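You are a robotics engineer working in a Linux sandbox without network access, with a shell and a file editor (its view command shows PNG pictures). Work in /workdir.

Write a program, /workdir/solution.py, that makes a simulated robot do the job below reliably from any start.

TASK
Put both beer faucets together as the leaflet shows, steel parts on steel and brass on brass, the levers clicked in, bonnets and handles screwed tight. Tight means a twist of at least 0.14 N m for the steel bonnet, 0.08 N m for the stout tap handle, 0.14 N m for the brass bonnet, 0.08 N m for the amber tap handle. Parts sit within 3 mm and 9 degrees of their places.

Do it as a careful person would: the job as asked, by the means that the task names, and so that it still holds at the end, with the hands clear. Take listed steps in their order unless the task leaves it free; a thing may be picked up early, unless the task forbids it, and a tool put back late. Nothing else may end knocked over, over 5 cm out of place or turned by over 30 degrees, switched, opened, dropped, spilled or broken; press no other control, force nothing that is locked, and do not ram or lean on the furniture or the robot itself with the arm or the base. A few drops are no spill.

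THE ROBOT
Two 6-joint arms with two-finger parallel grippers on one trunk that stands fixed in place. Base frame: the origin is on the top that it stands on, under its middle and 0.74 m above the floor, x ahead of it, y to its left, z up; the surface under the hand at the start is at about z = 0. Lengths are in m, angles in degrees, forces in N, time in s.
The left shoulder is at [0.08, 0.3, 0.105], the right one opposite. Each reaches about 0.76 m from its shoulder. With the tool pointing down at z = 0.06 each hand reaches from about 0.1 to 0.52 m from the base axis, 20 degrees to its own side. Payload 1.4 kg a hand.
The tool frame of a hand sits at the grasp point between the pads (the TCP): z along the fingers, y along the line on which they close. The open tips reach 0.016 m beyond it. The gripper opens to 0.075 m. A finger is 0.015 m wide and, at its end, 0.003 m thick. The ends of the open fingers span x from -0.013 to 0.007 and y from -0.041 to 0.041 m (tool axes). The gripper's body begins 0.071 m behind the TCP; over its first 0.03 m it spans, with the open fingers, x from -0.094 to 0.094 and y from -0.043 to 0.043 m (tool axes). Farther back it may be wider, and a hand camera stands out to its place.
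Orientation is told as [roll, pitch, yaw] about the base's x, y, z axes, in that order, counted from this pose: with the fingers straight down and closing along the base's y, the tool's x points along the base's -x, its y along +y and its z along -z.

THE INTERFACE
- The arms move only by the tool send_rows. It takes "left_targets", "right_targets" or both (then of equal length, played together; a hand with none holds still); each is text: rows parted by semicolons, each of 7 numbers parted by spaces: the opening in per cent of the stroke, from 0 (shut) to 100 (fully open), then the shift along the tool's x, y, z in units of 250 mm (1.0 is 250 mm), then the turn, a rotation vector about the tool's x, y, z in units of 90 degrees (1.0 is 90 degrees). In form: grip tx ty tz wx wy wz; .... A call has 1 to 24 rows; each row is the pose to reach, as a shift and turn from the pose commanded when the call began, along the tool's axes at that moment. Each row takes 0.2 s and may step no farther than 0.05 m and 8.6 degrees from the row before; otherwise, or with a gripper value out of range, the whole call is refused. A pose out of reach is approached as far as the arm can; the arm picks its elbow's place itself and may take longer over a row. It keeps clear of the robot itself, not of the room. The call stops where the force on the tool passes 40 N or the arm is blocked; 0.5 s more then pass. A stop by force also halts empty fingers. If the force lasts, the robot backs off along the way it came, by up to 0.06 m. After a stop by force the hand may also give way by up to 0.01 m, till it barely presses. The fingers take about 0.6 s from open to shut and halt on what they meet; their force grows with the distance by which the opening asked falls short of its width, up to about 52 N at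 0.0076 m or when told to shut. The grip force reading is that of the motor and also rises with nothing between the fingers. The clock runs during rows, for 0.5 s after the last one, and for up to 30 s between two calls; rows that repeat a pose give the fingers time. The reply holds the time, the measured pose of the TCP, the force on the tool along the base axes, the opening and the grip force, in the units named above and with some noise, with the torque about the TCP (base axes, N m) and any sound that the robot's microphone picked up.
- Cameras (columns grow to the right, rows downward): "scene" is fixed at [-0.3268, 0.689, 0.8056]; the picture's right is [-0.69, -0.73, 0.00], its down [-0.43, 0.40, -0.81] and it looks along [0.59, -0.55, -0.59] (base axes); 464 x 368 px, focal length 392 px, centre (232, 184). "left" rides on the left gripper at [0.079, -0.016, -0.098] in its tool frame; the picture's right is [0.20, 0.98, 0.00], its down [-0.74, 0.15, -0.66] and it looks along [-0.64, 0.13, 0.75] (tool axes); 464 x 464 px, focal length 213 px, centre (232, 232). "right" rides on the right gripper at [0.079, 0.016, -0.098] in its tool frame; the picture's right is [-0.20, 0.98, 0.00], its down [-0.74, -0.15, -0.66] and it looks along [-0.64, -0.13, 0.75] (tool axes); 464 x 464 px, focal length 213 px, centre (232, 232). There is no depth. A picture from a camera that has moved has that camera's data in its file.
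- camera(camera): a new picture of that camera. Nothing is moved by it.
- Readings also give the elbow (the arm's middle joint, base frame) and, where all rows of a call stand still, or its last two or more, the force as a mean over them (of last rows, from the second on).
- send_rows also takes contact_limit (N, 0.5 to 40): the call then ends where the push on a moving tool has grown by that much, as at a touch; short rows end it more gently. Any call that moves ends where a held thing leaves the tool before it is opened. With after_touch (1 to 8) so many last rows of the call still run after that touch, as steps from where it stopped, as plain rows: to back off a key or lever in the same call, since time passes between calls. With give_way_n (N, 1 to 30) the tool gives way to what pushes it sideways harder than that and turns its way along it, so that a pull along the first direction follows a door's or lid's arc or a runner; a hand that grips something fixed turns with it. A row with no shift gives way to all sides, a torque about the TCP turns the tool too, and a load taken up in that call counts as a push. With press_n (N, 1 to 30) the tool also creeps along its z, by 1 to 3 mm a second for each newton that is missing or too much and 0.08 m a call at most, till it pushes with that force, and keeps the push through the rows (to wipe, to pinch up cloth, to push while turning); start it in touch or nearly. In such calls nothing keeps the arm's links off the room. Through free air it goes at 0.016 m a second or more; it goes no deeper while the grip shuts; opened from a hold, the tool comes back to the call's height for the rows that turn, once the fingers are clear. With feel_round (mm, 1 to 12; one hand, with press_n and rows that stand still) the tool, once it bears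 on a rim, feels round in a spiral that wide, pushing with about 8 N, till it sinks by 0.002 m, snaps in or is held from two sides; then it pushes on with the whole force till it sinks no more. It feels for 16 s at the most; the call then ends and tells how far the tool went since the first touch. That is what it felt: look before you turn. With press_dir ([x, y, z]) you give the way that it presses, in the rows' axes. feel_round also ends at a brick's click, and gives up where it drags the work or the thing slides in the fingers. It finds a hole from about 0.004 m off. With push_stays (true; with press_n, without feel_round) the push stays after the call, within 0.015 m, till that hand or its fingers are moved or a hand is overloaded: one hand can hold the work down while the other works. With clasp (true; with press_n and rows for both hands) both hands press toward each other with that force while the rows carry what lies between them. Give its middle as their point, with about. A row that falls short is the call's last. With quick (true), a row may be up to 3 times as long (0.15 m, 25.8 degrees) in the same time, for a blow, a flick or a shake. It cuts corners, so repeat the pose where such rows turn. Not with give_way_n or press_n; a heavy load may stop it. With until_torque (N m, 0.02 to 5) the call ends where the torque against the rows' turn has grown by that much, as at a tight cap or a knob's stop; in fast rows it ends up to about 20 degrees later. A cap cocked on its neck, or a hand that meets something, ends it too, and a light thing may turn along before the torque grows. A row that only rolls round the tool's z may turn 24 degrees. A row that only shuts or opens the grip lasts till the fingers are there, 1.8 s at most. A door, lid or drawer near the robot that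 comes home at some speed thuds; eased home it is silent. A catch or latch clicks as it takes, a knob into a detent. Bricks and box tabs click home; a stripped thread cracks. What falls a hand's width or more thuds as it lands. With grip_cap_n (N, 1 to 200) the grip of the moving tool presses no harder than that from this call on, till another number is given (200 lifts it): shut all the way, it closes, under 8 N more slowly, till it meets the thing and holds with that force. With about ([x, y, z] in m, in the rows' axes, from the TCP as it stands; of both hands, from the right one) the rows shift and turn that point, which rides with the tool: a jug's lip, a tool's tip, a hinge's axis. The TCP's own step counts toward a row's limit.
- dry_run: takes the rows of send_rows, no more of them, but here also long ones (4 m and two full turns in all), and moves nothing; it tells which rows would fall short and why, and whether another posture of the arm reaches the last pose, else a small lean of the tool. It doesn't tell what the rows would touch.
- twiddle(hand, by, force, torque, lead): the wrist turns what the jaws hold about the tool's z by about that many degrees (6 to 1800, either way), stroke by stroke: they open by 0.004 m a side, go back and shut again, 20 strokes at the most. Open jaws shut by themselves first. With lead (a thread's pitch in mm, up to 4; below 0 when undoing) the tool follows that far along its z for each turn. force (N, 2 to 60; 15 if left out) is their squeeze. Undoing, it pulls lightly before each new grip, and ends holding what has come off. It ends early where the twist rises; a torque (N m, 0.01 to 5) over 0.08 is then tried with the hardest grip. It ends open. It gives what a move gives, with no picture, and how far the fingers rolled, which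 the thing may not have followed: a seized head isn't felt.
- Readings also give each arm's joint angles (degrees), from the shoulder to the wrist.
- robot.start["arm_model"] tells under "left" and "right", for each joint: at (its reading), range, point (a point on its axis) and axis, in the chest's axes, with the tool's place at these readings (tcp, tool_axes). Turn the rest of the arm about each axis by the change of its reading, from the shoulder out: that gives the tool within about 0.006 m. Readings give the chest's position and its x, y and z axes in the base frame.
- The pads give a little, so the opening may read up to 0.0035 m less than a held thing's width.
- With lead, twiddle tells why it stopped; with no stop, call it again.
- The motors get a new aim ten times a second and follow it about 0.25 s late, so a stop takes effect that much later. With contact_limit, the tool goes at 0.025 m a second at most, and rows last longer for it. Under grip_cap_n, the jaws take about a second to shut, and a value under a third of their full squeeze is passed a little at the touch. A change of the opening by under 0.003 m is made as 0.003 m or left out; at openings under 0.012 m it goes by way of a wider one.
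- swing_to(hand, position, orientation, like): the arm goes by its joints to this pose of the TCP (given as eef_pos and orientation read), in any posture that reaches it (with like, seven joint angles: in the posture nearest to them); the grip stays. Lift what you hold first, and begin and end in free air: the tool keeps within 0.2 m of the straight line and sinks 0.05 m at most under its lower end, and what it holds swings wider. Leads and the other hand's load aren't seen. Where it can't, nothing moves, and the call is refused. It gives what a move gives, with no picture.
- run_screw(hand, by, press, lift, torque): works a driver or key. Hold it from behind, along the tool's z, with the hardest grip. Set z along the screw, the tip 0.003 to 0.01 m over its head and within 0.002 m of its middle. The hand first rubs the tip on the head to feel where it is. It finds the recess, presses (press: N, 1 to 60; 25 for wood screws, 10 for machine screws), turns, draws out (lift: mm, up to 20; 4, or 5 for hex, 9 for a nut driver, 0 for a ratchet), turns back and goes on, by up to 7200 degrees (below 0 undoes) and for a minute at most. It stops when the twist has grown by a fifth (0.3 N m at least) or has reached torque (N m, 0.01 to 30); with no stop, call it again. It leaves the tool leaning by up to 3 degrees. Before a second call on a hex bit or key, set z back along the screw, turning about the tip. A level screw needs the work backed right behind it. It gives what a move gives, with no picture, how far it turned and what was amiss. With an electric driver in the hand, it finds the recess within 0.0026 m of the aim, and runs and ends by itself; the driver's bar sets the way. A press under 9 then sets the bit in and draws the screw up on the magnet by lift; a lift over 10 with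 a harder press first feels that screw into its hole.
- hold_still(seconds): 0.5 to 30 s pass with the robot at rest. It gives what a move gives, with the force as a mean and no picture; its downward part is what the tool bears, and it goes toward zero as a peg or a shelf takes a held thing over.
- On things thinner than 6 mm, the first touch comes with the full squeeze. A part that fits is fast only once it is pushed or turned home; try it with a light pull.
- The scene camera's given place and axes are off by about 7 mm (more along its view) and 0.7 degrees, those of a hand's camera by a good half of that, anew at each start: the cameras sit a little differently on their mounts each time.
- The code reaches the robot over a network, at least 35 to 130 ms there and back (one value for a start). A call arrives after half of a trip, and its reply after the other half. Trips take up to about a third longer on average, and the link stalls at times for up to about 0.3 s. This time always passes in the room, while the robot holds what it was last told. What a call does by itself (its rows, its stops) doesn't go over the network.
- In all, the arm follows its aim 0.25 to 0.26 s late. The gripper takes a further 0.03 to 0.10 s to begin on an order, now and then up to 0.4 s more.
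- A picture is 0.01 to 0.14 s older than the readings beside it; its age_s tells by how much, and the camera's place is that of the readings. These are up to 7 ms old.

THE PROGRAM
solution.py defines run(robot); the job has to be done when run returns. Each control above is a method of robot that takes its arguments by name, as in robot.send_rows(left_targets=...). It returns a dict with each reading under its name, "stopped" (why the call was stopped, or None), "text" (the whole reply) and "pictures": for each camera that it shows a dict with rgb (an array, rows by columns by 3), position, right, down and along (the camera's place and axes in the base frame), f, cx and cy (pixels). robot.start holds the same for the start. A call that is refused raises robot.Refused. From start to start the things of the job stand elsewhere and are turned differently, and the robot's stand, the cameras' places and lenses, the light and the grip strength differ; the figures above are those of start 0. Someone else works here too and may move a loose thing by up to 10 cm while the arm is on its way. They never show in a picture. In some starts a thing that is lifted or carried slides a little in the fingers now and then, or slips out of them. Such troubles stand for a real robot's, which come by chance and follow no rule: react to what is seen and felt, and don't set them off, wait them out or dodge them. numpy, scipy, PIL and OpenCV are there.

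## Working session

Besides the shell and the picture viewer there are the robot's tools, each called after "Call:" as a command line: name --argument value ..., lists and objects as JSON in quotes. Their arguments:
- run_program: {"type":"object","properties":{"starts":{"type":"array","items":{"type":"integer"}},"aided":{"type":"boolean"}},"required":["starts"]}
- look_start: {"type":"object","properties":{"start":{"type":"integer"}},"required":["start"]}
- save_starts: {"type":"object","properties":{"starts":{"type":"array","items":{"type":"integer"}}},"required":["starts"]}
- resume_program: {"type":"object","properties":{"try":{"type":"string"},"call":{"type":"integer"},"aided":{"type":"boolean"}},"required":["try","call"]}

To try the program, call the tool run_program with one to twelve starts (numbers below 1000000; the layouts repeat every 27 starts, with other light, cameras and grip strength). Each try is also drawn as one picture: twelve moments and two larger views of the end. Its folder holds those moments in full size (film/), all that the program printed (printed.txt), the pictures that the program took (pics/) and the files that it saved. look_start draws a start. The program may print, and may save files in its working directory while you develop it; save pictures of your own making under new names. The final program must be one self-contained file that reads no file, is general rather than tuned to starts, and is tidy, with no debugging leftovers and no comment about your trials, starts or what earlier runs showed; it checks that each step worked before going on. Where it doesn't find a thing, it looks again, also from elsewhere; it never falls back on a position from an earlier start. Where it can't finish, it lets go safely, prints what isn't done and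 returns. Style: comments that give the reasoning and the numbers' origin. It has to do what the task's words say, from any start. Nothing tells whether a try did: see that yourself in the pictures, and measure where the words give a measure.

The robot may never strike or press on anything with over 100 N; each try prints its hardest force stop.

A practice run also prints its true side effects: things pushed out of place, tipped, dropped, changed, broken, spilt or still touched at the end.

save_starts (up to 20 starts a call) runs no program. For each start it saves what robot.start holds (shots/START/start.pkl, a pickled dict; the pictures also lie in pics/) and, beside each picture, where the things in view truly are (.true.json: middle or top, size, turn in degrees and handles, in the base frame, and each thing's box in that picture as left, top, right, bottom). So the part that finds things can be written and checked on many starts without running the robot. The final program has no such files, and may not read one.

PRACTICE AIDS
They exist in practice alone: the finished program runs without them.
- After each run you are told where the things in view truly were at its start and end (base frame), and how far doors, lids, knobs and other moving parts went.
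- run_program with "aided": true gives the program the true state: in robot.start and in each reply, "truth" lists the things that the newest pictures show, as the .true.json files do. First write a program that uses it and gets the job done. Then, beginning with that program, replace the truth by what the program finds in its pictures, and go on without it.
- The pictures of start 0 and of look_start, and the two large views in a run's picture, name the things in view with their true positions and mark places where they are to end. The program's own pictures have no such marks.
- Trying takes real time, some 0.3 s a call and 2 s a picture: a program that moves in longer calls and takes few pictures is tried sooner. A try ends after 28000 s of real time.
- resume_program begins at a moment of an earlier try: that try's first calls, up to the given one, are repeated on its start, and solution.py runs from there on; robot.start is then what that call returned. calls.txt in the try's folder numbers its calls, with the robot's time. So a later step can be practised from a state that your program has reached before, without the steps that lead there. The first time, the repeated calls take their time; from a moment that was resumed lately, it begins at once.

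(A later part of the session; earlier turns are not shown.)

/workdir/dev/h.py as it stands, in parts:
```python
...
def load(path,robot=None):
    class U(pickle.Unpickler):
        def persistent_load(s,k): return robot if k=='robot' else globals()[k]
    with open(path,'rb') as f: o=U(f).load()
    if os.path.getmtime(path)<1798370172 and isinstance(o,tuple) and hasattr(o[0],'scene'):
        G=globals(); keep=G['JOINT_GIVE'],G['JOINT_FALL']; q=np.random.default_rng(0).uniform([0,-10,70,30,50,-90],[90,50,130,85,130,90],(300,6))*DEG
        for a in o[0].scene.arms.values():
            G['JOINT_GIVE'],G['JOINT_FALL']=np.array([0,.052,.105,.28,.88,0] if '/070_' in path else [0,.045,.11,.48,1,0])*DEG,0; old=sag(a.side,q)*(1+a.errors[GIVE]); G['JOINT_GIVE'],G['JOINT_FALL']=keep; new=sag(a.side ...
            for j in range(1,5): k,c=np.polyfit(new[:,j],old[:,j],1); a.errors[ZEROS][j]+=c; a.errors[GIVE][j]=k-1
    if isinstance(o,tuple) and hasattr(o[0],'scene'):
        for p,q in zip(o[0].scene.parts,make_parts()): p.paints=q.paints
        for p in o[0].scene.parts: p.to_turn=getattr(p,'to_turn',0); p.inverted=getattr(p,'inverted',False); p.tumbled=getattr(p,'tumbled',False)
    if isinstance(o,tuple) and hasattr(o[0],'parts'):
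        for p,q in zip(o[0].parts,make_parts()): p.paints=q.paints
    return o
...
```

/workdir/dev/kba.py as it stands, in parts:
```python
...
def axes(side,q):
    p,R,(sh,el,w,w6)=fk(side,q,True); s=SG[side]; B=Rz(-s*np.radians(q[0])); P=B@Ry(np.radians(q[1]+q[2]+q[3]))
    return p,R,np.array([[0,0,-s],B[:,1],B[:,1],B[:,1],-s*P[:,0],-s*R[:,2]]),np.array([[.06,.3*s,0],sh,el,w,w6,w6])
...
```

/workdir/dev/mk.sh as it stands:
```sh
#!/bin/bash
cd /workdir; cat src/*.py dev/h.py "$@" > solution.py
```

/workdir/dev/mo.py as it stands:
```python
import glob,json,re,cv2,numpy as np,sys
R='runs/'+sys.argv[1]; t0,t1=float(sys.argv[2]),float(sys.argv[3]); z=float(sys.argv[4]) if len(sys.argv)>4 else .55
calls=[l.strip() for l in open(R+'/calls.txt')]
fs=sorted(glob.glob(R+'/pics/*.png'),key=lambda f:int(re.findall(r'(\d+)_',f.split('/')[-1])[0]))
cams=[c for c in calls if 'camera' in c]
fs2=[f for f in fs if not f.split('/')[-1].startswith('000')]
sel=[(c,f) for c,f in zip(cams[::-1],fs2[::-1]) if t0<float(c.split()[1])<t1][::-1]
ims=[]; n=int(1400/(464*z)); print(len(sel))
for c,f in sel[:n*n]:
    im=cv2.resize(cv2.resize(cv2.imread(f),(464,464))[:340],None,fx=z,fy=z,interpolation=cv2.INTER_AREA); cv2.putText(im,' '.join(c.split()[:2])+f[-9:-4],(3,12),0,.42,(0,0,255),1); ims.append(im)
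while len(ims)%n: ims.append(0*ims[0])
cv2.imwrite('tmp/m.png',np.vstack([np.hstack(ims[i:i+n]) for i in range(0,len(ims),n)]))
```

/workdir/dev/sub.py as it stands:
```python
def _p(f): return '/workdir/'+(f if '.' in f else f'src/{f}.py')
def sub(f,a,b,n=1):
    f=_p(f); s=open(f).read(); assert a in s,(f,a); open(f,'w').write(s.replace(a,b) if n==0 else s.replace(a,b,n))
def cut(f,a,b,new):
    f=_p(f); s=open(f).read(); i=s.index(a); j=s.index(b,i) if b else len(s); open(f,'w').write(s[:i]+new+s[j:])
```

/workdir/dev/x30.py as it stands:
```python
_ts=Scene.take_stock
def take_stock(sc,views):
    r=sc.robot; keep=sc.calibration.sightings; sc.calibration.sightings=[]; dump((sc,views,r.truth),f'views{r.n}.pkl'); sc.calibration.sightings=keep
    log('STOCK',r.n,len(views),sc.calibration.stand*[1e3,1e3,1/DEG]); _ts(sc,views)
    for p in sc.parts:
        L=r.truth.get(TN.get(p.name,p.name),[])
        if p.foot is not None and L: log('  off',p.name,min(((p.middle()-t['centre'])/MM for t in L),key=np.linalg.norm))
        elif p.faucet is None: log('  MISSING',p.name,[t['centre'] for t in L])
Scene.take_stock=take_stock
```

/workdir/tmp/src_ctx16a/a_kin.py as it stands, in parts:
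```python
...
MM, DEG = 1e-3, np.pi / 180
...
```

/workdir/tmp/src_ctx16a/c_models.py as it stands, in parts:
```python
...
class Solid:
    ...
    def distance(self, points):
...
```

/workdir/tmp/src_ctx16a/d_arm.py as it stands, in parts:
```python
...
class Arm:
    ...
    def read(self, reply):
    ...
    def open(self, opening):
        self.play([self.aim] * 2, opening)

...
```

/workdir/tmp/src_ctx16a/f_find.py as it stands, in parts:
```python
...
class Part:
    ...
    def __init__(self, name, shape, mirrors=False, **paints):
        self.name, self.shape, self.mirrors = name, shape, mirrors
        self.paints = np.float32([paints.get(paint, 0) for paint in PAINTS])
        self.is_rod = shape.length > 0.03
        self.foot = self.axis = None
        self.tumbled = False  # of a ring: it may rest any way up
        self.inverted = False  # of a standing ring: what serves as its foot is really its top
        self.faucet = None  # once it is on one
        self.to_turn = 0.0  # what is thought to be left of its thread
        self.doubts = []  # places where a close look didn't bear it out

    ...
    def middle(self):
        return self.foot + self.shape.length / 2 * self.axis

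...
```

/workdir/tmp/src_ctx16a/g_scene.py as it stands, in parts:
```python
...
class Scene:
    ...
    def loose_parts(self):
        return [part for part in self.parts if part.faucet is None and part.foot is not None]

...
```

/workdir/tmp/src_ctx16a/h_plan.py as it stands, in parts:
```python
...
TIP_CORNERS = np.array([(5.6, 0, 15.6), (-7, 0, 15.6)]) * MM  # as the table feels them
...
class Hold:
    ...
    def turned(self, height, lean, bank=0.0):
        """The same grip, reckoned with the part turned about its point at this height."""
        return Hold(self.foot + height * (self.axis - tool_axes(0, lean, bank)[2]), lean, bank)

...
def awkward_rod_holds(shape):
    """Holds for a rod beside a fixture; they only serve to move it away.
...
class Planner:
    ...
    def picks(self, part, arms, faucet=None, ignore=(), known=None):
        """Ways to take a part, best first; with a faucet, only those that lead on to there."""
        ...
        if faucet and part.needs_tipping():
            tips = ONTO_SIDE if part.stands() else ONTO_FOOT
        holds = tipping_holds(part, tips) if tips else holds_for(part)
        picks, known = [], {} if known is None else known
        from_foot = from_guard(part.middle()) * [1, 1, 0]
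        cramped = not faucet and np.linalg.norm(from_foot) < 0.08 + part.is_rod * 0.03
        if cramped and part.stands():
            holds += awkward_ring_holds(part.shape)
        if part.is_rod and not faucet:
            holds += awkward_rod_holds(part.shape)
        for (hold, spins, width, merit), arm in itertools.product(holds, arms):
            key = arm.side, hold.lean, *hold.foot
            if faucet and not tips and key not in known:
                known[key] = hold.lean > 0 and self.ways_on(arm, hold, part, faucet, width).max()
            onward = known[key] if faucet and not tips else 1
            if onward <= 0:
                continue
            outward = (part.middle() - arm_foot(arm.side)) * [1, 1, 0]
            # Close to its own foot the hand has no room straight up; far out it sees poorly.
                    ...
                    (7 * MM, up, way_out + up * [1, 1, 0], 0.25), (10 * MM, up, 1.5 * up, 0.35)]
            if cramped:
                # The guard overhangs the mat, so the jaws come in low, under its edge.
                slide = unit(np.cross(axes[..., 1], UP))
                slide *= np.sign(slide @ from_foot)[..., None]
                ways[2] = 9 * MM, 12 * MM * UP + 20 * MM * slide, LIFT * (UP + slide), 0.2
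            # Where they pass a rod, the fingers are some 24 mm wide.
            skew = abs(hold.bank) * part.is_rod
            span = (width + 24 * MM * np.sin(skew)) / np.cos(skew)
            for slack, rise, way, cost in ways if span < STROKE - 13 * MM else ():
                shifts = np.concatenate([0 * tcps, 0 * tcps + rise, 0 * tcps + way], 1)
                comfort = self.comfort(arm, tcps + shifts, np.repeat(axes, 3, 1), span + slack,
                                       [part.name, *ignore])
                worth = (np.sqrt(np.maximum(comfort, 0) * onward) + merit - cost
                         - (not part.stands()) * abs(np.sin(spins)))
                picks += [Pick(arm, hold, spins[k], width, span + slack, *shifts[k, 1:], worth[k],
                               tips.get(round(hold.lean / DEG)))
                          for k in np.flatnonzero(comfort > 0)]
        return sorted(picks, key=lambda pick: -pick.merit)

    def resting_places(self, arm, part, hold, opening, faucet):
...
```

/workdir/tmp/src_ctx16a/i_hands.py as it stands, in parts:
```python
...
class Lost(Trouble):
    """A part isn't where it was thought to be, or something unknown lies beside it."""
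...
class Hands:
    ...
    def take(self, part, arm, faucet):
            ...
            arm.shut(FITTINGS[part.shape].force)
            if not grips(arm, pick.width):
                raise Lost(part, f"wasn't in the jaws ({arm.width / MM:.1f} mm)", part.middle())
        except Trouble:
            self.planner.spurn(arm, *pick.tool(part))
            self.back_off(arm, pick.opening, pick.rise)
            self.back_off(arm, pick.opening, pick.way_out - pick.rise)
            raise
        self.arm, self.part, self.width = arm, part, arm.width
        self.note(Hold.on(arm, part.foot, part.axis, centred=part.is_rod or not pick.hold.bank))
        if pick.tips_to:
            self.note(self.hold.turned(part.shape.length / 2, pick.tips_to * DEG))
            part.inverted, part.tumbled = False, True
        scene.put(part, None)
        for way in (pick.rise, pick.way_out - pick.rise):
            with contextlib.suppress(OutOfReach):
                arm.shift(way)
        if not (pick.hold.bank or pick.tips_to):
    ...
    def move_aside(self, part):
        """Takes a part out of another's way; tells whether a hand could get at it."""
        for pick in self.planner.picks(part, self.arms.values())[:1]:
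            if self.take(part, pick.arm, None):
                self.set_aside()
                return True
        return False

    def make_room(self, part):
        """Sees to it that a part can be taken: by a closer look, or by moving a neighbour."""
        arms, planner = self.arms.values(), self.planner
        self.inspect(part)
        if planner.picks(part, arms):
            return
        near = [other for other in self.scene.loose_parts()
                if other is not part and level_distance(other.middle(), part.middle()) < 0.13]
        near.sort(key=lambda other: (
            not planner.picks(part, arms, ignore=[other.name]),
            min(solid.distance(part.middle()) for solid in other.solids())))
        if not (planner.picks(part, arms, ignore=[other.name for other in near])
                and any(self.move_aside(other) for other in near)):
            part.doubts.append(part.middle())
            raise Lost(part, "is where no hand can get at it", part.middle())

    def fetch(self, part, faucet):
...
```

View /workdir/tmp/m.png

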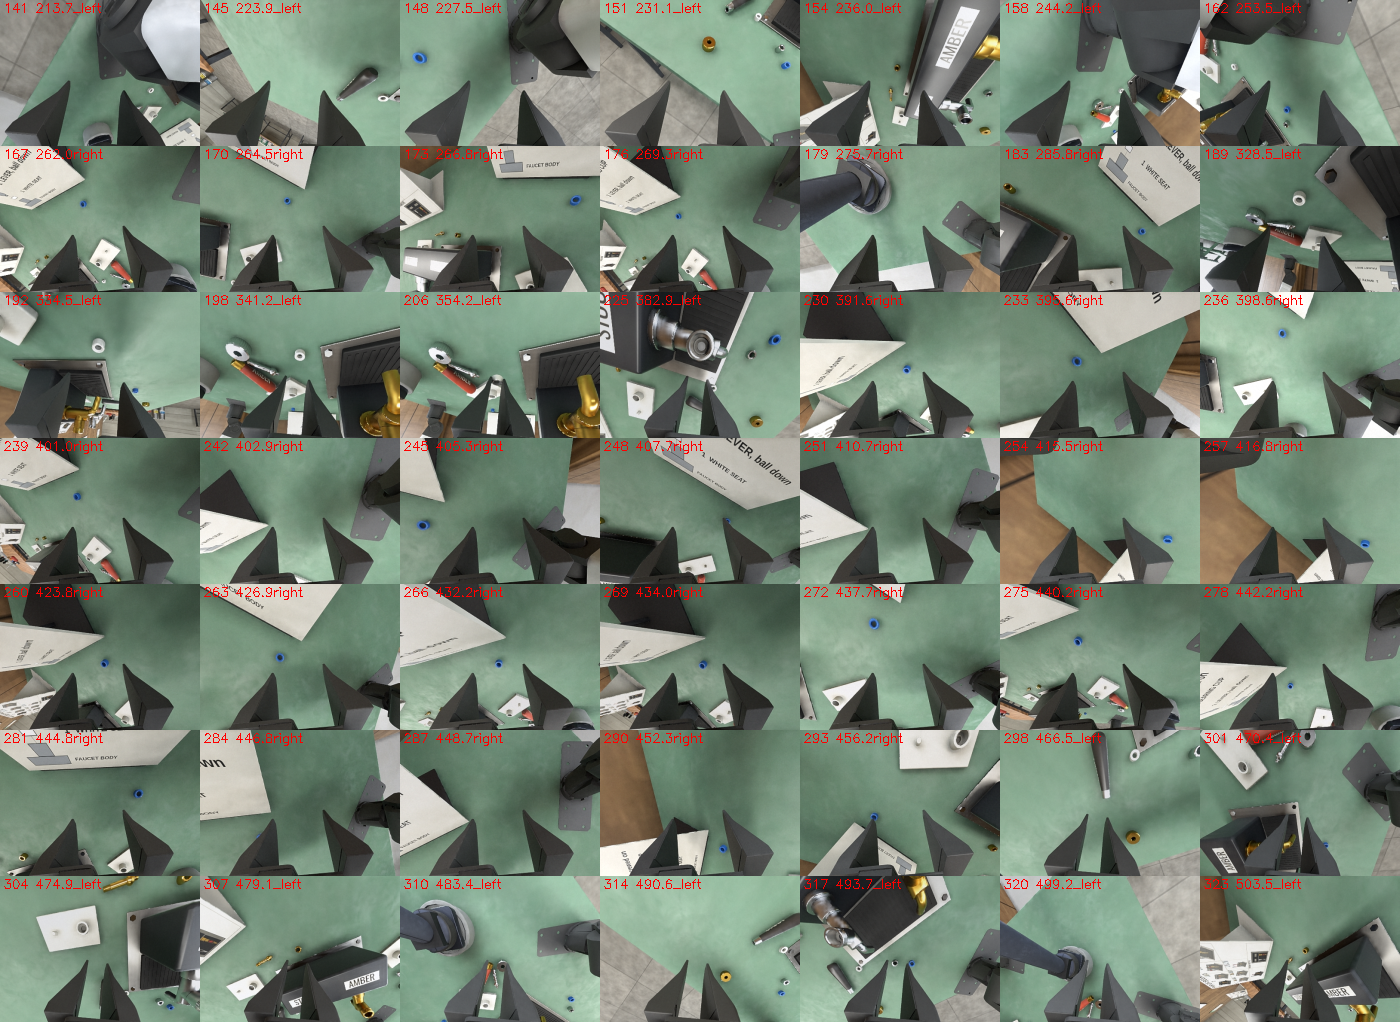

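```bash
cd /workdir && cat > tmp/e.py <<'E'
exec(open('dev/sub.py').read())
sub('f_find','''        self.faucet = None  # once it is on one
''','''        self.hemmed_in = False  # of a rod: fixtures leave no room for an ordinary hold
        self.faucet = None  # once it is on one
''')
sub('h_plan','''        if part.is_rod and not faucet:
            holds += awkward_rod_holds(part.shape)
''','''        if part.hemmed_in and not faucet:
            holds += awkward_rod_holds(part.shape)
''')
sub('h_plan','''            span = (width + 24 * MM * np.sin(skew)) / np.cos(skew)
''','''            span = (width + 24 * MM * np.sin(skew)) / np.cos(skew)
            swings_free = not skew or self.swings_free(part, hold, tcps, axes, ignore)
''')
sub('h_plan','''                          for k in np.flatnonzero(comfort > 0)]
        return sorted(picks, key=lambda pick: -pick.merit)
''','''                          for k in np.flatnonzero((comfort > 0) & swings_free)]
        return sorted(picks, key=lambda pick: -pick.merit)

    def swings_free(self, part, hold, tcps, axes, ignore):
        """Whether, at each of these tool poses, skewed jaws turn a rod square without a knock."""
        pivot = (TIP_CORNERS.mean(0) - hold.foot) @ hold.axis
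        balls = np.concatenate([hold.turned(pivot, hold.lean, share * hold.bank).balls(part.shape)
                                for share in (0.5, 0)])
        places = tcps + balls[:, :3] @ axes[:, 0].swapaxes(-1, -2)
        # What it rests on comes out within a millimetre or two of it.
        return (self.room.distance(places, [part.name, *ignore]) - balls[:, 3]).min(-1) > -2 * MM
''')
sub('i_hands','''        """Sees to it that a part can be taken: by a closer look, or by moving a neighbour."""''','''        """Sees to it that a part can be taken: by a closer look, or by moving a neighbour.

        Only if neither helps may a rod be taken with an awkward hold.
        """''')
sub('i_hands','''        if not (planner.picks(part, arms, ignore=[other.name for other in near])
                and any(self.move_aside(other) for other in near)):
            part.doubts.append(part.middle())
            raise Lost(part, "is where no hand can get at it", part.middle())
''','''        if (planner.picks(part, arms, ignore=[other.name for other in near])
                and any(self.move_aside(other) for other in near)):
            return
        if part.hemmed_in or not part.is_rod:
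            part.doubts.append(part.middle())
            raise Lost(part, "is where no hand can get at it", part.middle())
        part.hemmed_in = True
''')
sub('i_hands','''        self.arm, self.part, self.width = arm, part, arm.width
''','''        self.arm, self.part, self.width, part.hemmed_in = arm, part, arm.width, False
''')
E
python3 tmp/e.py && sed -i "s/p.to_turn=getattr(p,'to_turn',0);/p.to_turn=getattr(p,'to_turn',0); p.hemmed_in=getattr(p,'hemmed_in',False);/" dev/h.py && cat dev/x22.py && cat > tmp/t10.py <<'E'
exec(open('dev/lib.py').read())
for run in sys.argv[1:]:
    job,n,truth=load(f'runs/{run}/ck0.pkl'); sc=job.scene; pl=job.planner; print(run)
    for p in sc.loose_parts():
        if not p.is_rod: continue
        f=job.faucets[1 if p.name.split()[0] in('brass','amber') else 0]
        a=pl.picks(p,sc.arms.values(),f); b=pl.picks(p,sc.arms.values()); o=[q.name for q in sc.loose_parts()]; c=b or pl.picks(p,sc.arms.values(),ignore=o)
        sh=lambda L:f"{L[0].arm.name} lean {L[0].hold.lean/DEG:.0f} bank {L[0].hold.bank/DEG:.0f} merit {L[0].merit:.2f} ({len(L)})" if L else '-'
        if a and a[0].merit>.15 or b and b[0].merit>.15: continue
        p.hemmed_in=True; d=pl.picks(p,sc.arms.values()); e=d or pl.picks(p,sc.arms.values(),ignore=o)
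        print(f'  {p.name:14s}',p.middle()/MM,'| on:',sh(a),'| aside:',sh(b),'' if b else '| alone: '+sh(c),'| awkward',sh(d),'' if d else '| alone '+sh(e))
E
python3 tmp/t10.py 088_start80 085_start26 088_start81 088_start75 088_start62 082_start3
```

```text
def run(robot):
    job=Job(Proxy(robot)); job.look_over(); job.scene.calibration.sightings=[]; r=job.scene.robot
    dump((job,r.n,r.truth),'ck0.pkl'); log('CK',0,r.n,[p.name for p in job.scene.parts if p.foot is None])
088_start80
  brass lever    [190.09 124.83  11.25] | on: - | aside: - | alone: - | awkward left lean 90 bank 0 merit -0.33 (12) 
  steel lever    [415.69  28.24   7.67] | on: - | aside: - | alone: - | awkward left lean -102 bank 50 merit 0.19 (49) 
085_start26
  brass lever    [189.46 124.93  12.81] | on: - | aside: - | alone: - | awkward right lean -77 bank 0 merit -0.26 (11) 
  steel lever    [413.1  28.5   7.9] | on: - | aside: - | alone: - | awkward left lean -102 bank 50 merit 0.17 (46) 
088_start81
088_start75
088_start62
082_start3
  stout handle   [331.06 131.8   12.86] | on: - | aside: left lean 115 bank 0 merit -0.31 (28)  | awkward left lean 115 bank 0 merit -0.31 (28) 
```

```bash
cd /workdir && dev/mk.sh dev/r1.py dev/x30.py dev/x22.py
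```

```text
(no output)
```

Call:
run_program --starts '[78,84]' --aided true

```text
start 78: the program ran to its end; ended at 281 s after 184 calls; force stops 0; side effects: none; picture: runs/090_start78/film.png
truly, at the start (base frame, m): lever seat middle [0.406, 0.362, 0.005], turned 2.0 degrees; bearing cup middle [0.259, 0.32, 0.006], turned 151.0 degrees; steel collar middle [0.306, 0.326, 0.007], turned 47.0 degrees; bearing cup middle [0.3, -0.155, 0.006], turned 91.0 degrees; steel lever middle [0.141, 0.078, 0.007], turned 105.0 degrees; steel bonnet middle [0.102, 0.104, 0.009], turned -165.0 degrees; stout tap handle middle [0.454, 0.403, 0.011], turned 35.0 degrees; brass lever middle [0.576, 0.196, 0.007], turned 51.0 degrees; brass bonnet middle [0.337, 0.515, 0.009], turned 68.0 degrees; amber tap handle middle [0.132, 0.043, 0.011], turned 60.0 degrees; faucet parts card middle [0.44, -0.221, 0.142], turned -151.0 degrees; drying board middle [0.612, 0.315, 0.014], turned -135.0 degrees
truly, at the end (base frame, m): lever seat middle [0.406, 0.362, 0.005], turned 2.0 degrees; bearing cup middle [0.259, 0.32, 0.006], turned 151.0 degrees; steel collar middle [0.306, 0.326, 0.007], turned 47.0 degrees; lever seat middle [0.189, 0.139, 0.005], turned 108.0 degrees; bearing cup middle [0.3, -0.155, 0.006], turned 91.0 degrees; brass collar middle [0.493, 0.126, 0.007], turned -78.0 degrees; steel lever middle [0.141, 0.078, 0.007], turned 105.0 degrees; steel bonnet middle [0.102, 0.104, 0.009], turned -165.0 degrees; stout tap handle middle [0.454, 0.403, 0.011], turned 35.0 degrees; brass lever middle [0.576, 0.196, 0.007], turned 51.0 degrees; brass bonnet middle [0.337, 0.515, 0.009], turned 68.0 degrees; amber tap handle middle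 [0.132, 0.043, 0.011], turned 60.0 degrees; drying board middle [0.213, 0.004, 0.014], turned -108.0 degrees; faucet parts card middle [0.438, -0.22, 0.142], turned -152.0 degrees; drying board middle [0.612, 0.315, 0.014], turned -135.0 degrees

start 84: the program ran to its end; ended at 375 s after 220 calls; force stops 0; side effects: none; picture: runs/090_start84/film.png
truly, at the start (base frame, m): steel collar middle [0.288, 0.227, 0.007], turned 121.0 degrees; lever seat middle [0.409, -0.131, 0.005], turned -28.0 degrees; brass collar middle [0.185, -0.217, 0.007], turned 27.0 degrees; steel lever middle [0.443, -0.013, 0.015], turned 30.0 degrees; steel bonnet middle [0.487, -0.116, 0.009], turned 22.0 degrees; stout tap handle middle [0.333, 0.133, 0.012], turned -100.0 degrees; brass lever middle [0.189, 0.128, 0.007], turned 130.0 degrees; brass bonnet middle [0.243, 0.307, 0.009], turned -167.0 degrees; amber tap handle middle [0.243, -0.387, 0.011], turned 114.0 degrees; drying board middle [0.329, -0.348, 0.014], turned -87.0 degrees; drying board middle [0.36, 0.205, 0.014], turned -90.0 degrees; faucet parts card middle [0.573, -0.321, 0.142], turned -110.0 degrees; leaflet middle [0.575, 0.303, 0.133], turned -85.0 degrees
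truly, at the end (base frame, m): lever seat middle [0.131, -0.023, 0.005], turned -157.0 degrees; bearing cup middle [0.444, -0.009, 0.006], turned -16.0 degrees; steel collar middle [0.288, 0.227, 0.007], turned 121.0 degrees; bearing cup middle [0.108, -0.219, 0.006], turned -172.0 degrees; brass collar middle [0.185, -0.217, 0.007], turned 27.0 degrees; steel lever middle [0.443, -0.013, 0.015], turned 30.0 degrees; steel bonnet middle [0.487, -0.116, 0.009], turned 22.0 degrees; stout tap handle middle [0.333, 0.133, 0.012], turned -100.0 degrees; brass lever middle [0.189, 0.128, 0.007], turned 130.0 degrees; brass bonnet middle [0.243, 0.307, 0.009], turned -167.0 degrees; amber tap handle middle [0.243, -0.387, 0.011], turned 114.0 degrees; drying board middle [0.36, 0.205, 0.014], turned -90.0 degrees; leaflet middle [0.575, 0.303, 0.133], turned -85.0 degrees; faucet parts card middle [0.573, -0.321, 0.142], turned -110.0 degrees; drying board middle [0.329, -0.348, 0.014], turned -87.0 degrees
```

```bash
cd /workdir && cut -c1-150 runs/090_start78/log.txt | tail -45; echo; cut -c1-150 runs/090_start84/log.txt | tail -42; cat dev/an30.py; python3 dev/an30.py 090_start78
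```

```text
sight False [ 0.36  0.19 -0.79] 0.99 164
sight False [ 0.36  0.19 -0.79] 0.90 160
sight False [ 0.36  0.19 -0.79] 0.94 185
sight False [ 0.36  0.19 -0.79] 0.96 161
sight False [ 0.36  0.19 -0.79] 1.00 192
sight False [ 0.36  0.19 -0.79] 0.89 186
sight False [ 0.36  0.19 -0.79] 0.99 145
sight False [ 0.36  0.19 -0.79] 0.99 139
sight False [ 0.36  0.19 -0.79] 0.81 175
sight False [ 0.36  0.19 -0.79] 0.96 170
sight False [ 0.36  0.19 -0.79] 1.00 166
sight False [ 0.36  0.19 -0.79] 0.88 190
sight False [ 0.36  0.19 -0.79] 0.99 164
sight False [ 0.36  0.19 -0.79] 0.90 160
sight False [ 0.36  0.19 -0.79] 0.94 185
sight False [ 0.36  0.19 -0.79] 0.96 161
sight False [ 0.36  0.19 -0.79] 1.00 192
review right 12 [0.57 0.68 0.32 1.07 0.34 0.74 1.02 0.55 0.6  0.41 0.29 0.9 ]
STOCK 184 52 [364.75 189.57 -45.16]
robot [-11.25  -0.83   0.  ] -0.24911051515290453
find amber handle 0.57 [80.93 70.31  9.82] [ 0.81 -0.59  0.04]
find stout handle 0.69 [420.27 446.12  10.93] [ 0.48 -0.88  0.04]
find brass bonnet 0.86 [328.06 512.15   0.41] [0. 0. 1.]
find brass lever 0.80 [548.33 169.31   8.87] [ 0.63  0.77 -0.07]
find brass collar 0.78 [483.97 122.49   0.39] [-0. -0.  1.]
find first cup 0.90 [ 289.24 -155.45    0.94] [0. 0. 1.]
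find second cup 0.80 [250.11 316.95   0.47] [-0.  0.  1.]
find steel bonnet 0.78 [ 91.88 101.51  -0.24] [-0.  0.  1.]
find steel lever 0.82 [162.4   74.01   7.76] [-1.    0.   -0.07]
find first seat 0.91 [180.15 136.04   0.1 ] [-0. -0.  1.]
find second seat 0.69 [396.71 360.19   0.9 ] [0. 0. 1.]
find steel collar 0.73 [296.49 322.61  -0.24] [-0. -0.  1.]
  off amber handle [-9.16 -3.41  0.7 ]
  off stout handle [-8.78 -2.46  1.82]
  off brass bonnet [-8.94 -2.85 -0.09]
  off brass lever [-8.47 -3.22 -0.31]
  off brass collar [-9.03 -3.51  0.39]
  off first cup [-10.76  -0.45   0.44]
  off second cup [-8.89 -3.05 -0.03]
  off steel bonnet [-10.12  -2.49  -0.74]
  off steel lever [-8.93 -3.98 -1.26]
  off first seat [-8.85 -2.96 -0.4 ]
  off second seat [-9.29 -1.81  0.4 ]
  off steel collar [-9.51 -3.39 -0.24]
CK 0 184 []

sight False [ 0.27 -0.05 -0.  ] 0.94 200
sight False [ 0.27 -0.05 -0.  ] 0.95 165
sight False [ 0.27 -0.05 -0.  ] 0.95 190
sight False [ 0.27 -0.05 -0.  ] 0.98 183
sight False [ 0.27 -0.05 -0.  ] 0.95 220
sight False [ 0.27 -0.05 -0.  ] 0.98 183
sight False [ 0.27 -0.05 -0.  ] 0.94 137
sight False [ 0.27 -0.05 -0.  ] 0.98 108
sight False [ 0.27 -0.05 -0.  ] 0.99 184
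sight False [ 0.27 -0.05 -0.  ] 0.90 158
sight False [ 0.27 -0.05 -0.  ] 0.96 183
sight False [ 0.27 -0.05 -0.  ] 0.92 184
sight False [ 0.27 -0.05 -0.  ] 0.94 200
review right 12 [1.53 0.61 0.52 0.59 0.36 0.58 0.53 0.58 0.5  0.73 0.86 0.73]
STOCK 213 63 [274.49 -50.78  -0.22]
robot [-2.46 -0.98  0.  ] -0.24857015205958838
find amber handle 0.74 [ 285.93 -365.79   10.27] [-0.91 -0.42  0.03]
find stout handle 0.69 [279.63 143.37  11.51] [ 0.97 -0.23  0.03]
find brass bonnet 0.90 [241.27 305.35   1.22] [-0.  0.  1.]
find brass lever 0.82 [210.77 145.37  11.15] [-0.8  -0.6  -0.07]
find brass collar 0.79 [ 181.11 -218.93   -0.07] [ 0. -0.  1.]
find first cup 0.87 [ 104.61 -218.37    0.45] [0. 0. 1.]
find second cup 0.47 [441.49 -10.7    0.05] [-0.  0.  1.]
refit second cup [-0.65 -0.38  0.01] [0.47 0.47]
find steel bonnet 0.84 [ 484.   -117.8    -1.04] [-0.  0.  1.]
find steel lever 0.83 [424.38  13.13  15.58] [ 0.49 -0.87  0.01]
find first seat 0.87 [ 405.93 -132.33    0.52] [0. 0. 1.]
find second seat 0.79 [128.03 -22.85   1.16] [0. 0. 1.]
find steel collar 0.83 [285.45 226.13   0.12] [-0. -0.  1.]
  off amber handle [-4.34 -0.4   1.03]
  off stout handle [-2.86 -1.83  1.29]
  off brass bonnet [-1.73 -1.65  0.72]
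  off brass lever [-2.49 -0.83  2.11]
  off brass collar [-3.89 -1.93 -0.07]
  off first cup [-3.39  0.63 -0.05]
  off second cup [-3.16 -2.08 -0.44]
  off steel bonnet [-3.   -1.8  -1.54]
  off steel lever [-3.65 -0.33  1.03]
  off first seat [-3.07 -1.33  0.02]
  off second seat [-2.97  0.15  0.66]
  off steel collar [-2.55 -0.87  0.12]
CK 0 220 []
exec(open('/workdir/dev/lib.py').read())
ims=[]
for run in sys.argv[1:]:
    job,n,truth=load(f'runs/{run}/ck0.pkl'); sc0,V,_=load(sorted(glob.glob(f'runs/{run}/views*.pkl'))[0]); sc=job.scene
    m=Map(V,sc.spots()); P,seen=m.level(2*MM)
    im=np.zeros(seen.shape+(3,)); im[:]=(70,130,70)
    for k,c in ((0,(160,160,160)),(1,(255,255,255)),(2,(0,0,0)),(3,(0,200,230)),(4,(0,0,255)),(5,(255,80,0))): a=P[...,k:k+1]/255; im=im*(1-a)+a*np.array(c)
    im[seen<0.01]=(120,0,120); im=im.astype(np.uint8).copy()
    def draw(solids,col):
        for s in solids: cv2.polylines(im,[cv2.convexHull(m.cells(s.hull()).astype(np.int32))],True,col,1)
    cards=find_cards(m,*sc.by_stand([CARD_ZONE])); print(run,len(cards))
    draw(cards,(0,0,255)); draw(sc.boards,(255,255,0)); draw(sc.robot_feet(),(255,255,0)); draw([s for p in sc.loose_parts() for s in p.solids()],(0,255,255))
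    for v in V: cv2.circle(im,tuple(m.cells(v.place[None])[0].astype(int)),3,(255,128,0) if v.side>0 else (0,128,255),-1)
    im=im[::-1,::-1]; im=cv2.resize(im,None,fx=0.75,fy=0.75,interpolation=cv2.INTER_AREA); o=np.zeros((600,780,3),np.uint8); h,w=min(600,im.shape[0]),min(780,im.shape[1]); o[:h,:w]=im[:h,:w]; ims.append(o)
ims+=[0*ims[0]]*(len(ims)%2); cv2.imwrite('tmp/m.png',np.vstack([np.hstack(ims[k:k+2]) for k in range(0,len(ims),2)]))
090_start78 7
```

View /workdir/tmp/m.png

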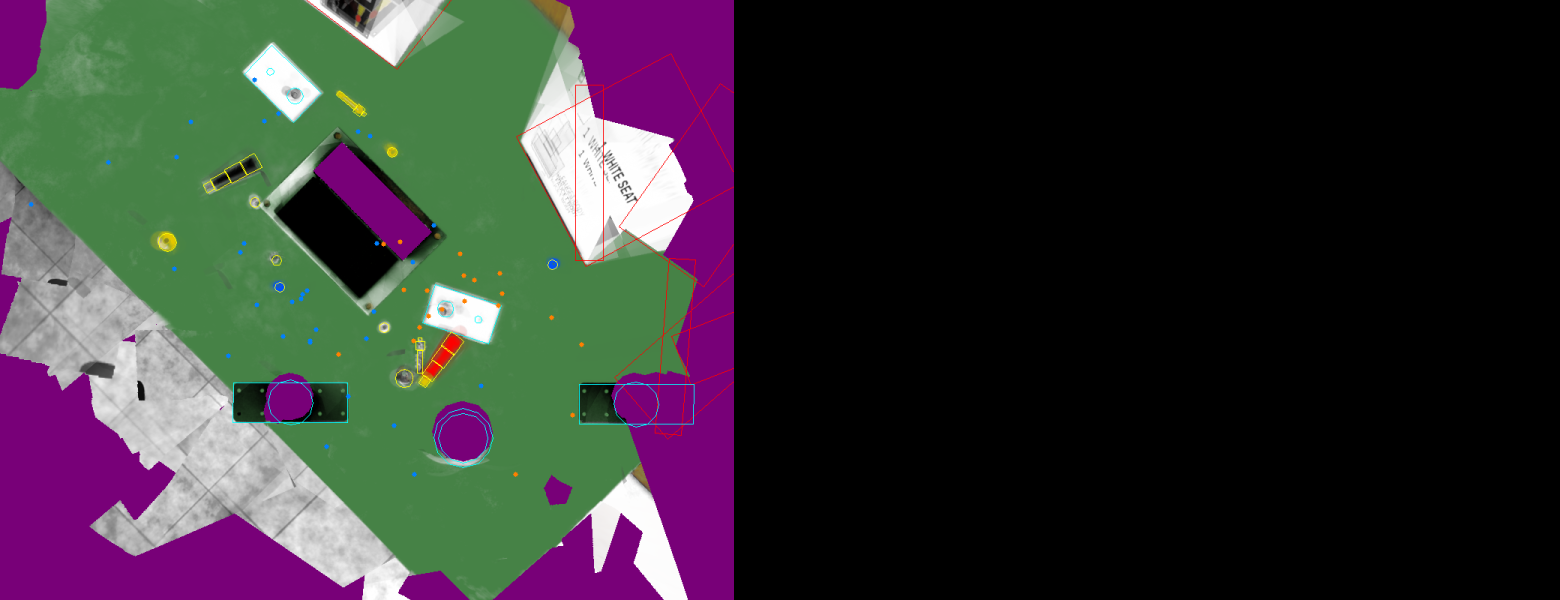

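```bash
cd /workdir && dev/mk.sh dev/r1.py dev/x30.py
```

```text
(no output)
```

Call:
run_program --starts '[83,85,86,111]'

```text
start 83: the program ran to its end; ended at 2206 s after 1333 calls; force stops 0; side effects: none; picture: runs/091_start83/film.png
truly, at the start (base frame, m): bearing cup middle [0.423, 0.172, 0.006], turned 57.0 degrees; steel collar middle [0.123, 0.107, 0.007], turned 14.0 degrees; brass collar middle [0.417, -0.057, 0.007], turned -121.0 degrees; steel lever middle [0.235, -0.092, 0.008], turned -119.0 degrees; steel bonnet middle [0.469, -0.34, 0.009], turned 119.0 degrees; stout tap handle middle [0.199, 0.406, 0.011], turned 114.0 degrees; brass bonnet middle [0.299, 0.401, 0.009], turned -169.0 degrees; amber tap handle middle [0.279, -0.257, 0.011], turned -28.0 degrees; drying board middle [0.36, 0.305, 0.014], turned -90.0 degrees; drying board middle [0.36, -0.205, 0.014], turned -90.0 degrees; faucet parts card middle [0.603, -0.26, 0.142], turned -82.0 degrees; leaflet middle [0.595, 0.436, 0.133], turned -78.0 degrees
truly, at the end (base frame, m): steel collar middle [0.235, 0.11, 0.147], turned -28.0 degrees; brass collar middle [0.235, -0.01, 0.147], turned 129.0 degrees; steel bonnet middle [0.235, 0.11, 0.132], turned -173.0 degrees; stout tap handle middle [0.235, 0.111, 0.207], turned -57.0 degrees; brass bonnet middle [0.235, -0.01, 0.132], turned 108.0 degrees; amber tap handle middle [0.236, -0.01, 0.207], turned 63.0 degrees; drying board middle [0.36, 0.305, 0.014], turned -90.0 degrees; drying board middle [0.36, -0.205, 0.014], turned -90.0 degrees; faucet parts card middle [0.603, -0.26, 0.142], turned -82.0 degrees; leaflet middle [0.595, 0.436, 0.133], turned -78.0 degrees

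start 85: the program crashed; ended at 134 s after 91 calls; force stops 0; side effects: none; picture: runs/091_start85/film.png
truly, at the start (base frame, m): bearing cup middle [0.102, 0.139, 0.006], turned -9.0 degrees; lever seat middle [0.279, -0.246, 0.005], turned 28.0 degrees; brass collar middle [0.117, -0.173, 0.007], turned 15.0 degrees; steel lever middle [0.156, -0.041, 0.007], turned 130.0 degrees; steel bonnet middle [0.266, -0.294, 0.009], turned 162.0 degrees; stout tap handle middle [0.298, 0.403, 0.016], turned 149.0 degrees; brass lever middle [0.253, 0.289, 0.009], turned 139.0 degrees; brass bonnet middle [0.356, 0.17, 0.009], turned -87.0 degrees; amber tap handle middle [0.444, -0.195, 0.011], turned 55.0 degrees; drying board middle [0.355, -0.247, 0.014], turned -100.0 degrees; drying board middle [0.31, 0.313, 0.014], turned -85.0 degrees; leaflet middle [0.545, 0.351, 0.133], turned -86.0 degrees; faucet parts card middle [0.592, -0.352, 0.142], turned -93.0 degrees
truly, at the end (base frame, m): bearing cup middle [0.102, 0.139, 0.006], turned -9.0 degrees; lever seat middle [0.279, -0.246, 0.005], turned 28.0 degrees; bearing cup middle [0.201, -0.223, 0.006], turned -48.0 degrees; steel lever middle [0.156, -0.041, 0.007], turned 130.0 degrees; steel bonnet middle [0.266, -0.294, 0.009], turned 162.0 degrees; stout tap handle middle [0.298, 0.403, 0.016], turned 149.0 degrees; brass lever middle [0.253, 0.289, 0.009], turned 139.0 degrees; amber tap handle middle [0.444, -0.195, 0.011], turned 55.0 degrees; drying board middle [0.355, -0.247, 0.014], turned -100.0 degrees; drying board middle [0.31, 0.313, 0.014], turned -85.0 degrees; leaflet middle [0.545, 0.351, 0.133], turned -86.0 degrees; faucet parts card middle [0.592,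 -0.352, 0.142], turned -93.0 degrees
Traceback (most recent call last):
  File "solution.py", line 3342, in run
    job=Job(Proxy(robot)); job.look_over(); job.scene.calibration.sightings=[]; r=job.scene.robot
                           ~~~~~~~~~~~~~^^
  File "solution.py", line 2748, in look_over
    views = scene.calibrate()
  File "solution.py", line 1888, in calibrate
    raise Trouble(f"the {arm.name} camera can't make out the faucet stand")
<run_path>.Trouble: the right camera can't make out the faucet stand

start 86: the program ran to its end; ended at 2373 s after 1420 calls; force stops 0; side effects: none; picture: runs/091_start86/film.png
truly, at the start (base frame, m): lever seat middle [0.08, 0.099, 0.005], turned -91.0 degrees; bearing cup middle [0.354, 0.159, 0.006], turned 44.0 degrees; steel collar middle [0.086, -0.001, 0.007], turned 90.0 degrees; lever seat middle [0.047, -0.145, 0.005], turned 20.0 degrees; steel lever middle [0.336, -0.167, 0.007], turned 33.0 degrees; steel bonnet middle [0.169, -0.286, 0.009], turned 80.0 degrees; stout tap handle middle [0.307, 0.218, 0.021], turned 174.0 degrees; brass lever middle [0.215, 0.364, 0.007], turned -14.0 degrees; brass bonnet middle [0.146, 0.268, 0.009], turned -115.0 degrees; amber tap handle middle [0.271, -0.388, 0.011], turned -143.0 degrees; faucet parts card middle [0.526, -0.347, 0.142], turned -80.0 degrees; drying board middle [0.31, -0.255, 0.014], turned -90.0 degrees; drying board middle [0.279, 0.244, 0.014], turned -87.0 degrees; leaflet middle [0.556, 0.391, 0.133], turned -75.0 degrees
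truly, at the end (base frame, m): brass collar middle [0.185, -0.06, 0.147], turned -10.0 degrees; stout tap handle middle [0.185, 0.06, 0.207], turned -51.0 degrees; brass lever middle [0.185, -0.06, 0.137], turned -39.0 degrees; brass bonnet middle [0.185, -0.06, 0.132], turned 120.0 degrees; amber tap handle middle [0.184, -0.06, 0.207], turned 68.0 degrees; faucet parts card middle [0.526, -0.347, 0.142], turned -80.0 degrees; drying board middle [0.31, -0.255, 0.014], turned -90.0 degrees; drying board middle [0.279, 0.244, 0.014], turned -87.0 degrees; leaflet middle [0.556, 0.391, 0.133], turned -75.0 degrees
Mishap: no way past the robot itself.

start 111: the program ran to its end; ended at 2404 s after 1375 calls; force stops 0; side effects: none; picture: runs/091_start111/film.png
truly, at the start (base frame, m): steel collar middle [0.288, 0.227, 0.007], turned 121.0 degrees; lever seat middle [0.409, -0.131, 0.005], turned -28.0 degrees; steel bonnet middle [0.487, -0.116, 0.009], turned 22.0 degrees; stout tap handle middle [0.333, 0.133, 0.012], turned -100.0 degrees; brass lever middle [0.189, 0.128, 0.007], turned 130.0 degrees; brass bonnet middle [0.243, 0.307, 0.009], turned -167.0 degrees; amber tap handle middle [0.243, -0.387, 0.011], turned 114.0 degrees; drying board middle [0.329, -0.348, 0.014], turned -87.0 degrees; drying board middle [0.36, 0.205, 0.014], turned -90.0 degrees; faucet parts card middle [0.573, -0.321, 0.142], turned -110.0 degrees; leaflet middle [0.575, 0.303, 0.133], turned -85.0 degrees
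truly, at the end (base frame, m): steel collar middle [0.235, 0.011, 0.147], turned 36.0 degrees; brass collar middle [0.235, -0.11, 0.147], turned -5.0 degrees; steel bonnet middle [0.235, 0.01, 0.132], turned 37.0 degrees; stout tap handle middle [0.235, 0.01, 0.207], turned -168.0 degrees; brass bonnet middle [0.235, -0.11, 0.132], turned 103.0 degrees; amber tap handle middle [0.234, -0.11, 0.207], turned 130.0 degrees; drying board middle [0.329, -0.348, 0.014], turned -87.0 degrees; faucet parts card middle [0.573, -0.321, 0.142], turned -110.0 degrees; drying board middle [0.361, 0.209, 0.014], turned -91.0 degrees; leaflet middle [0.575, 0.303, 0.133], turned -85.0 degrees
```

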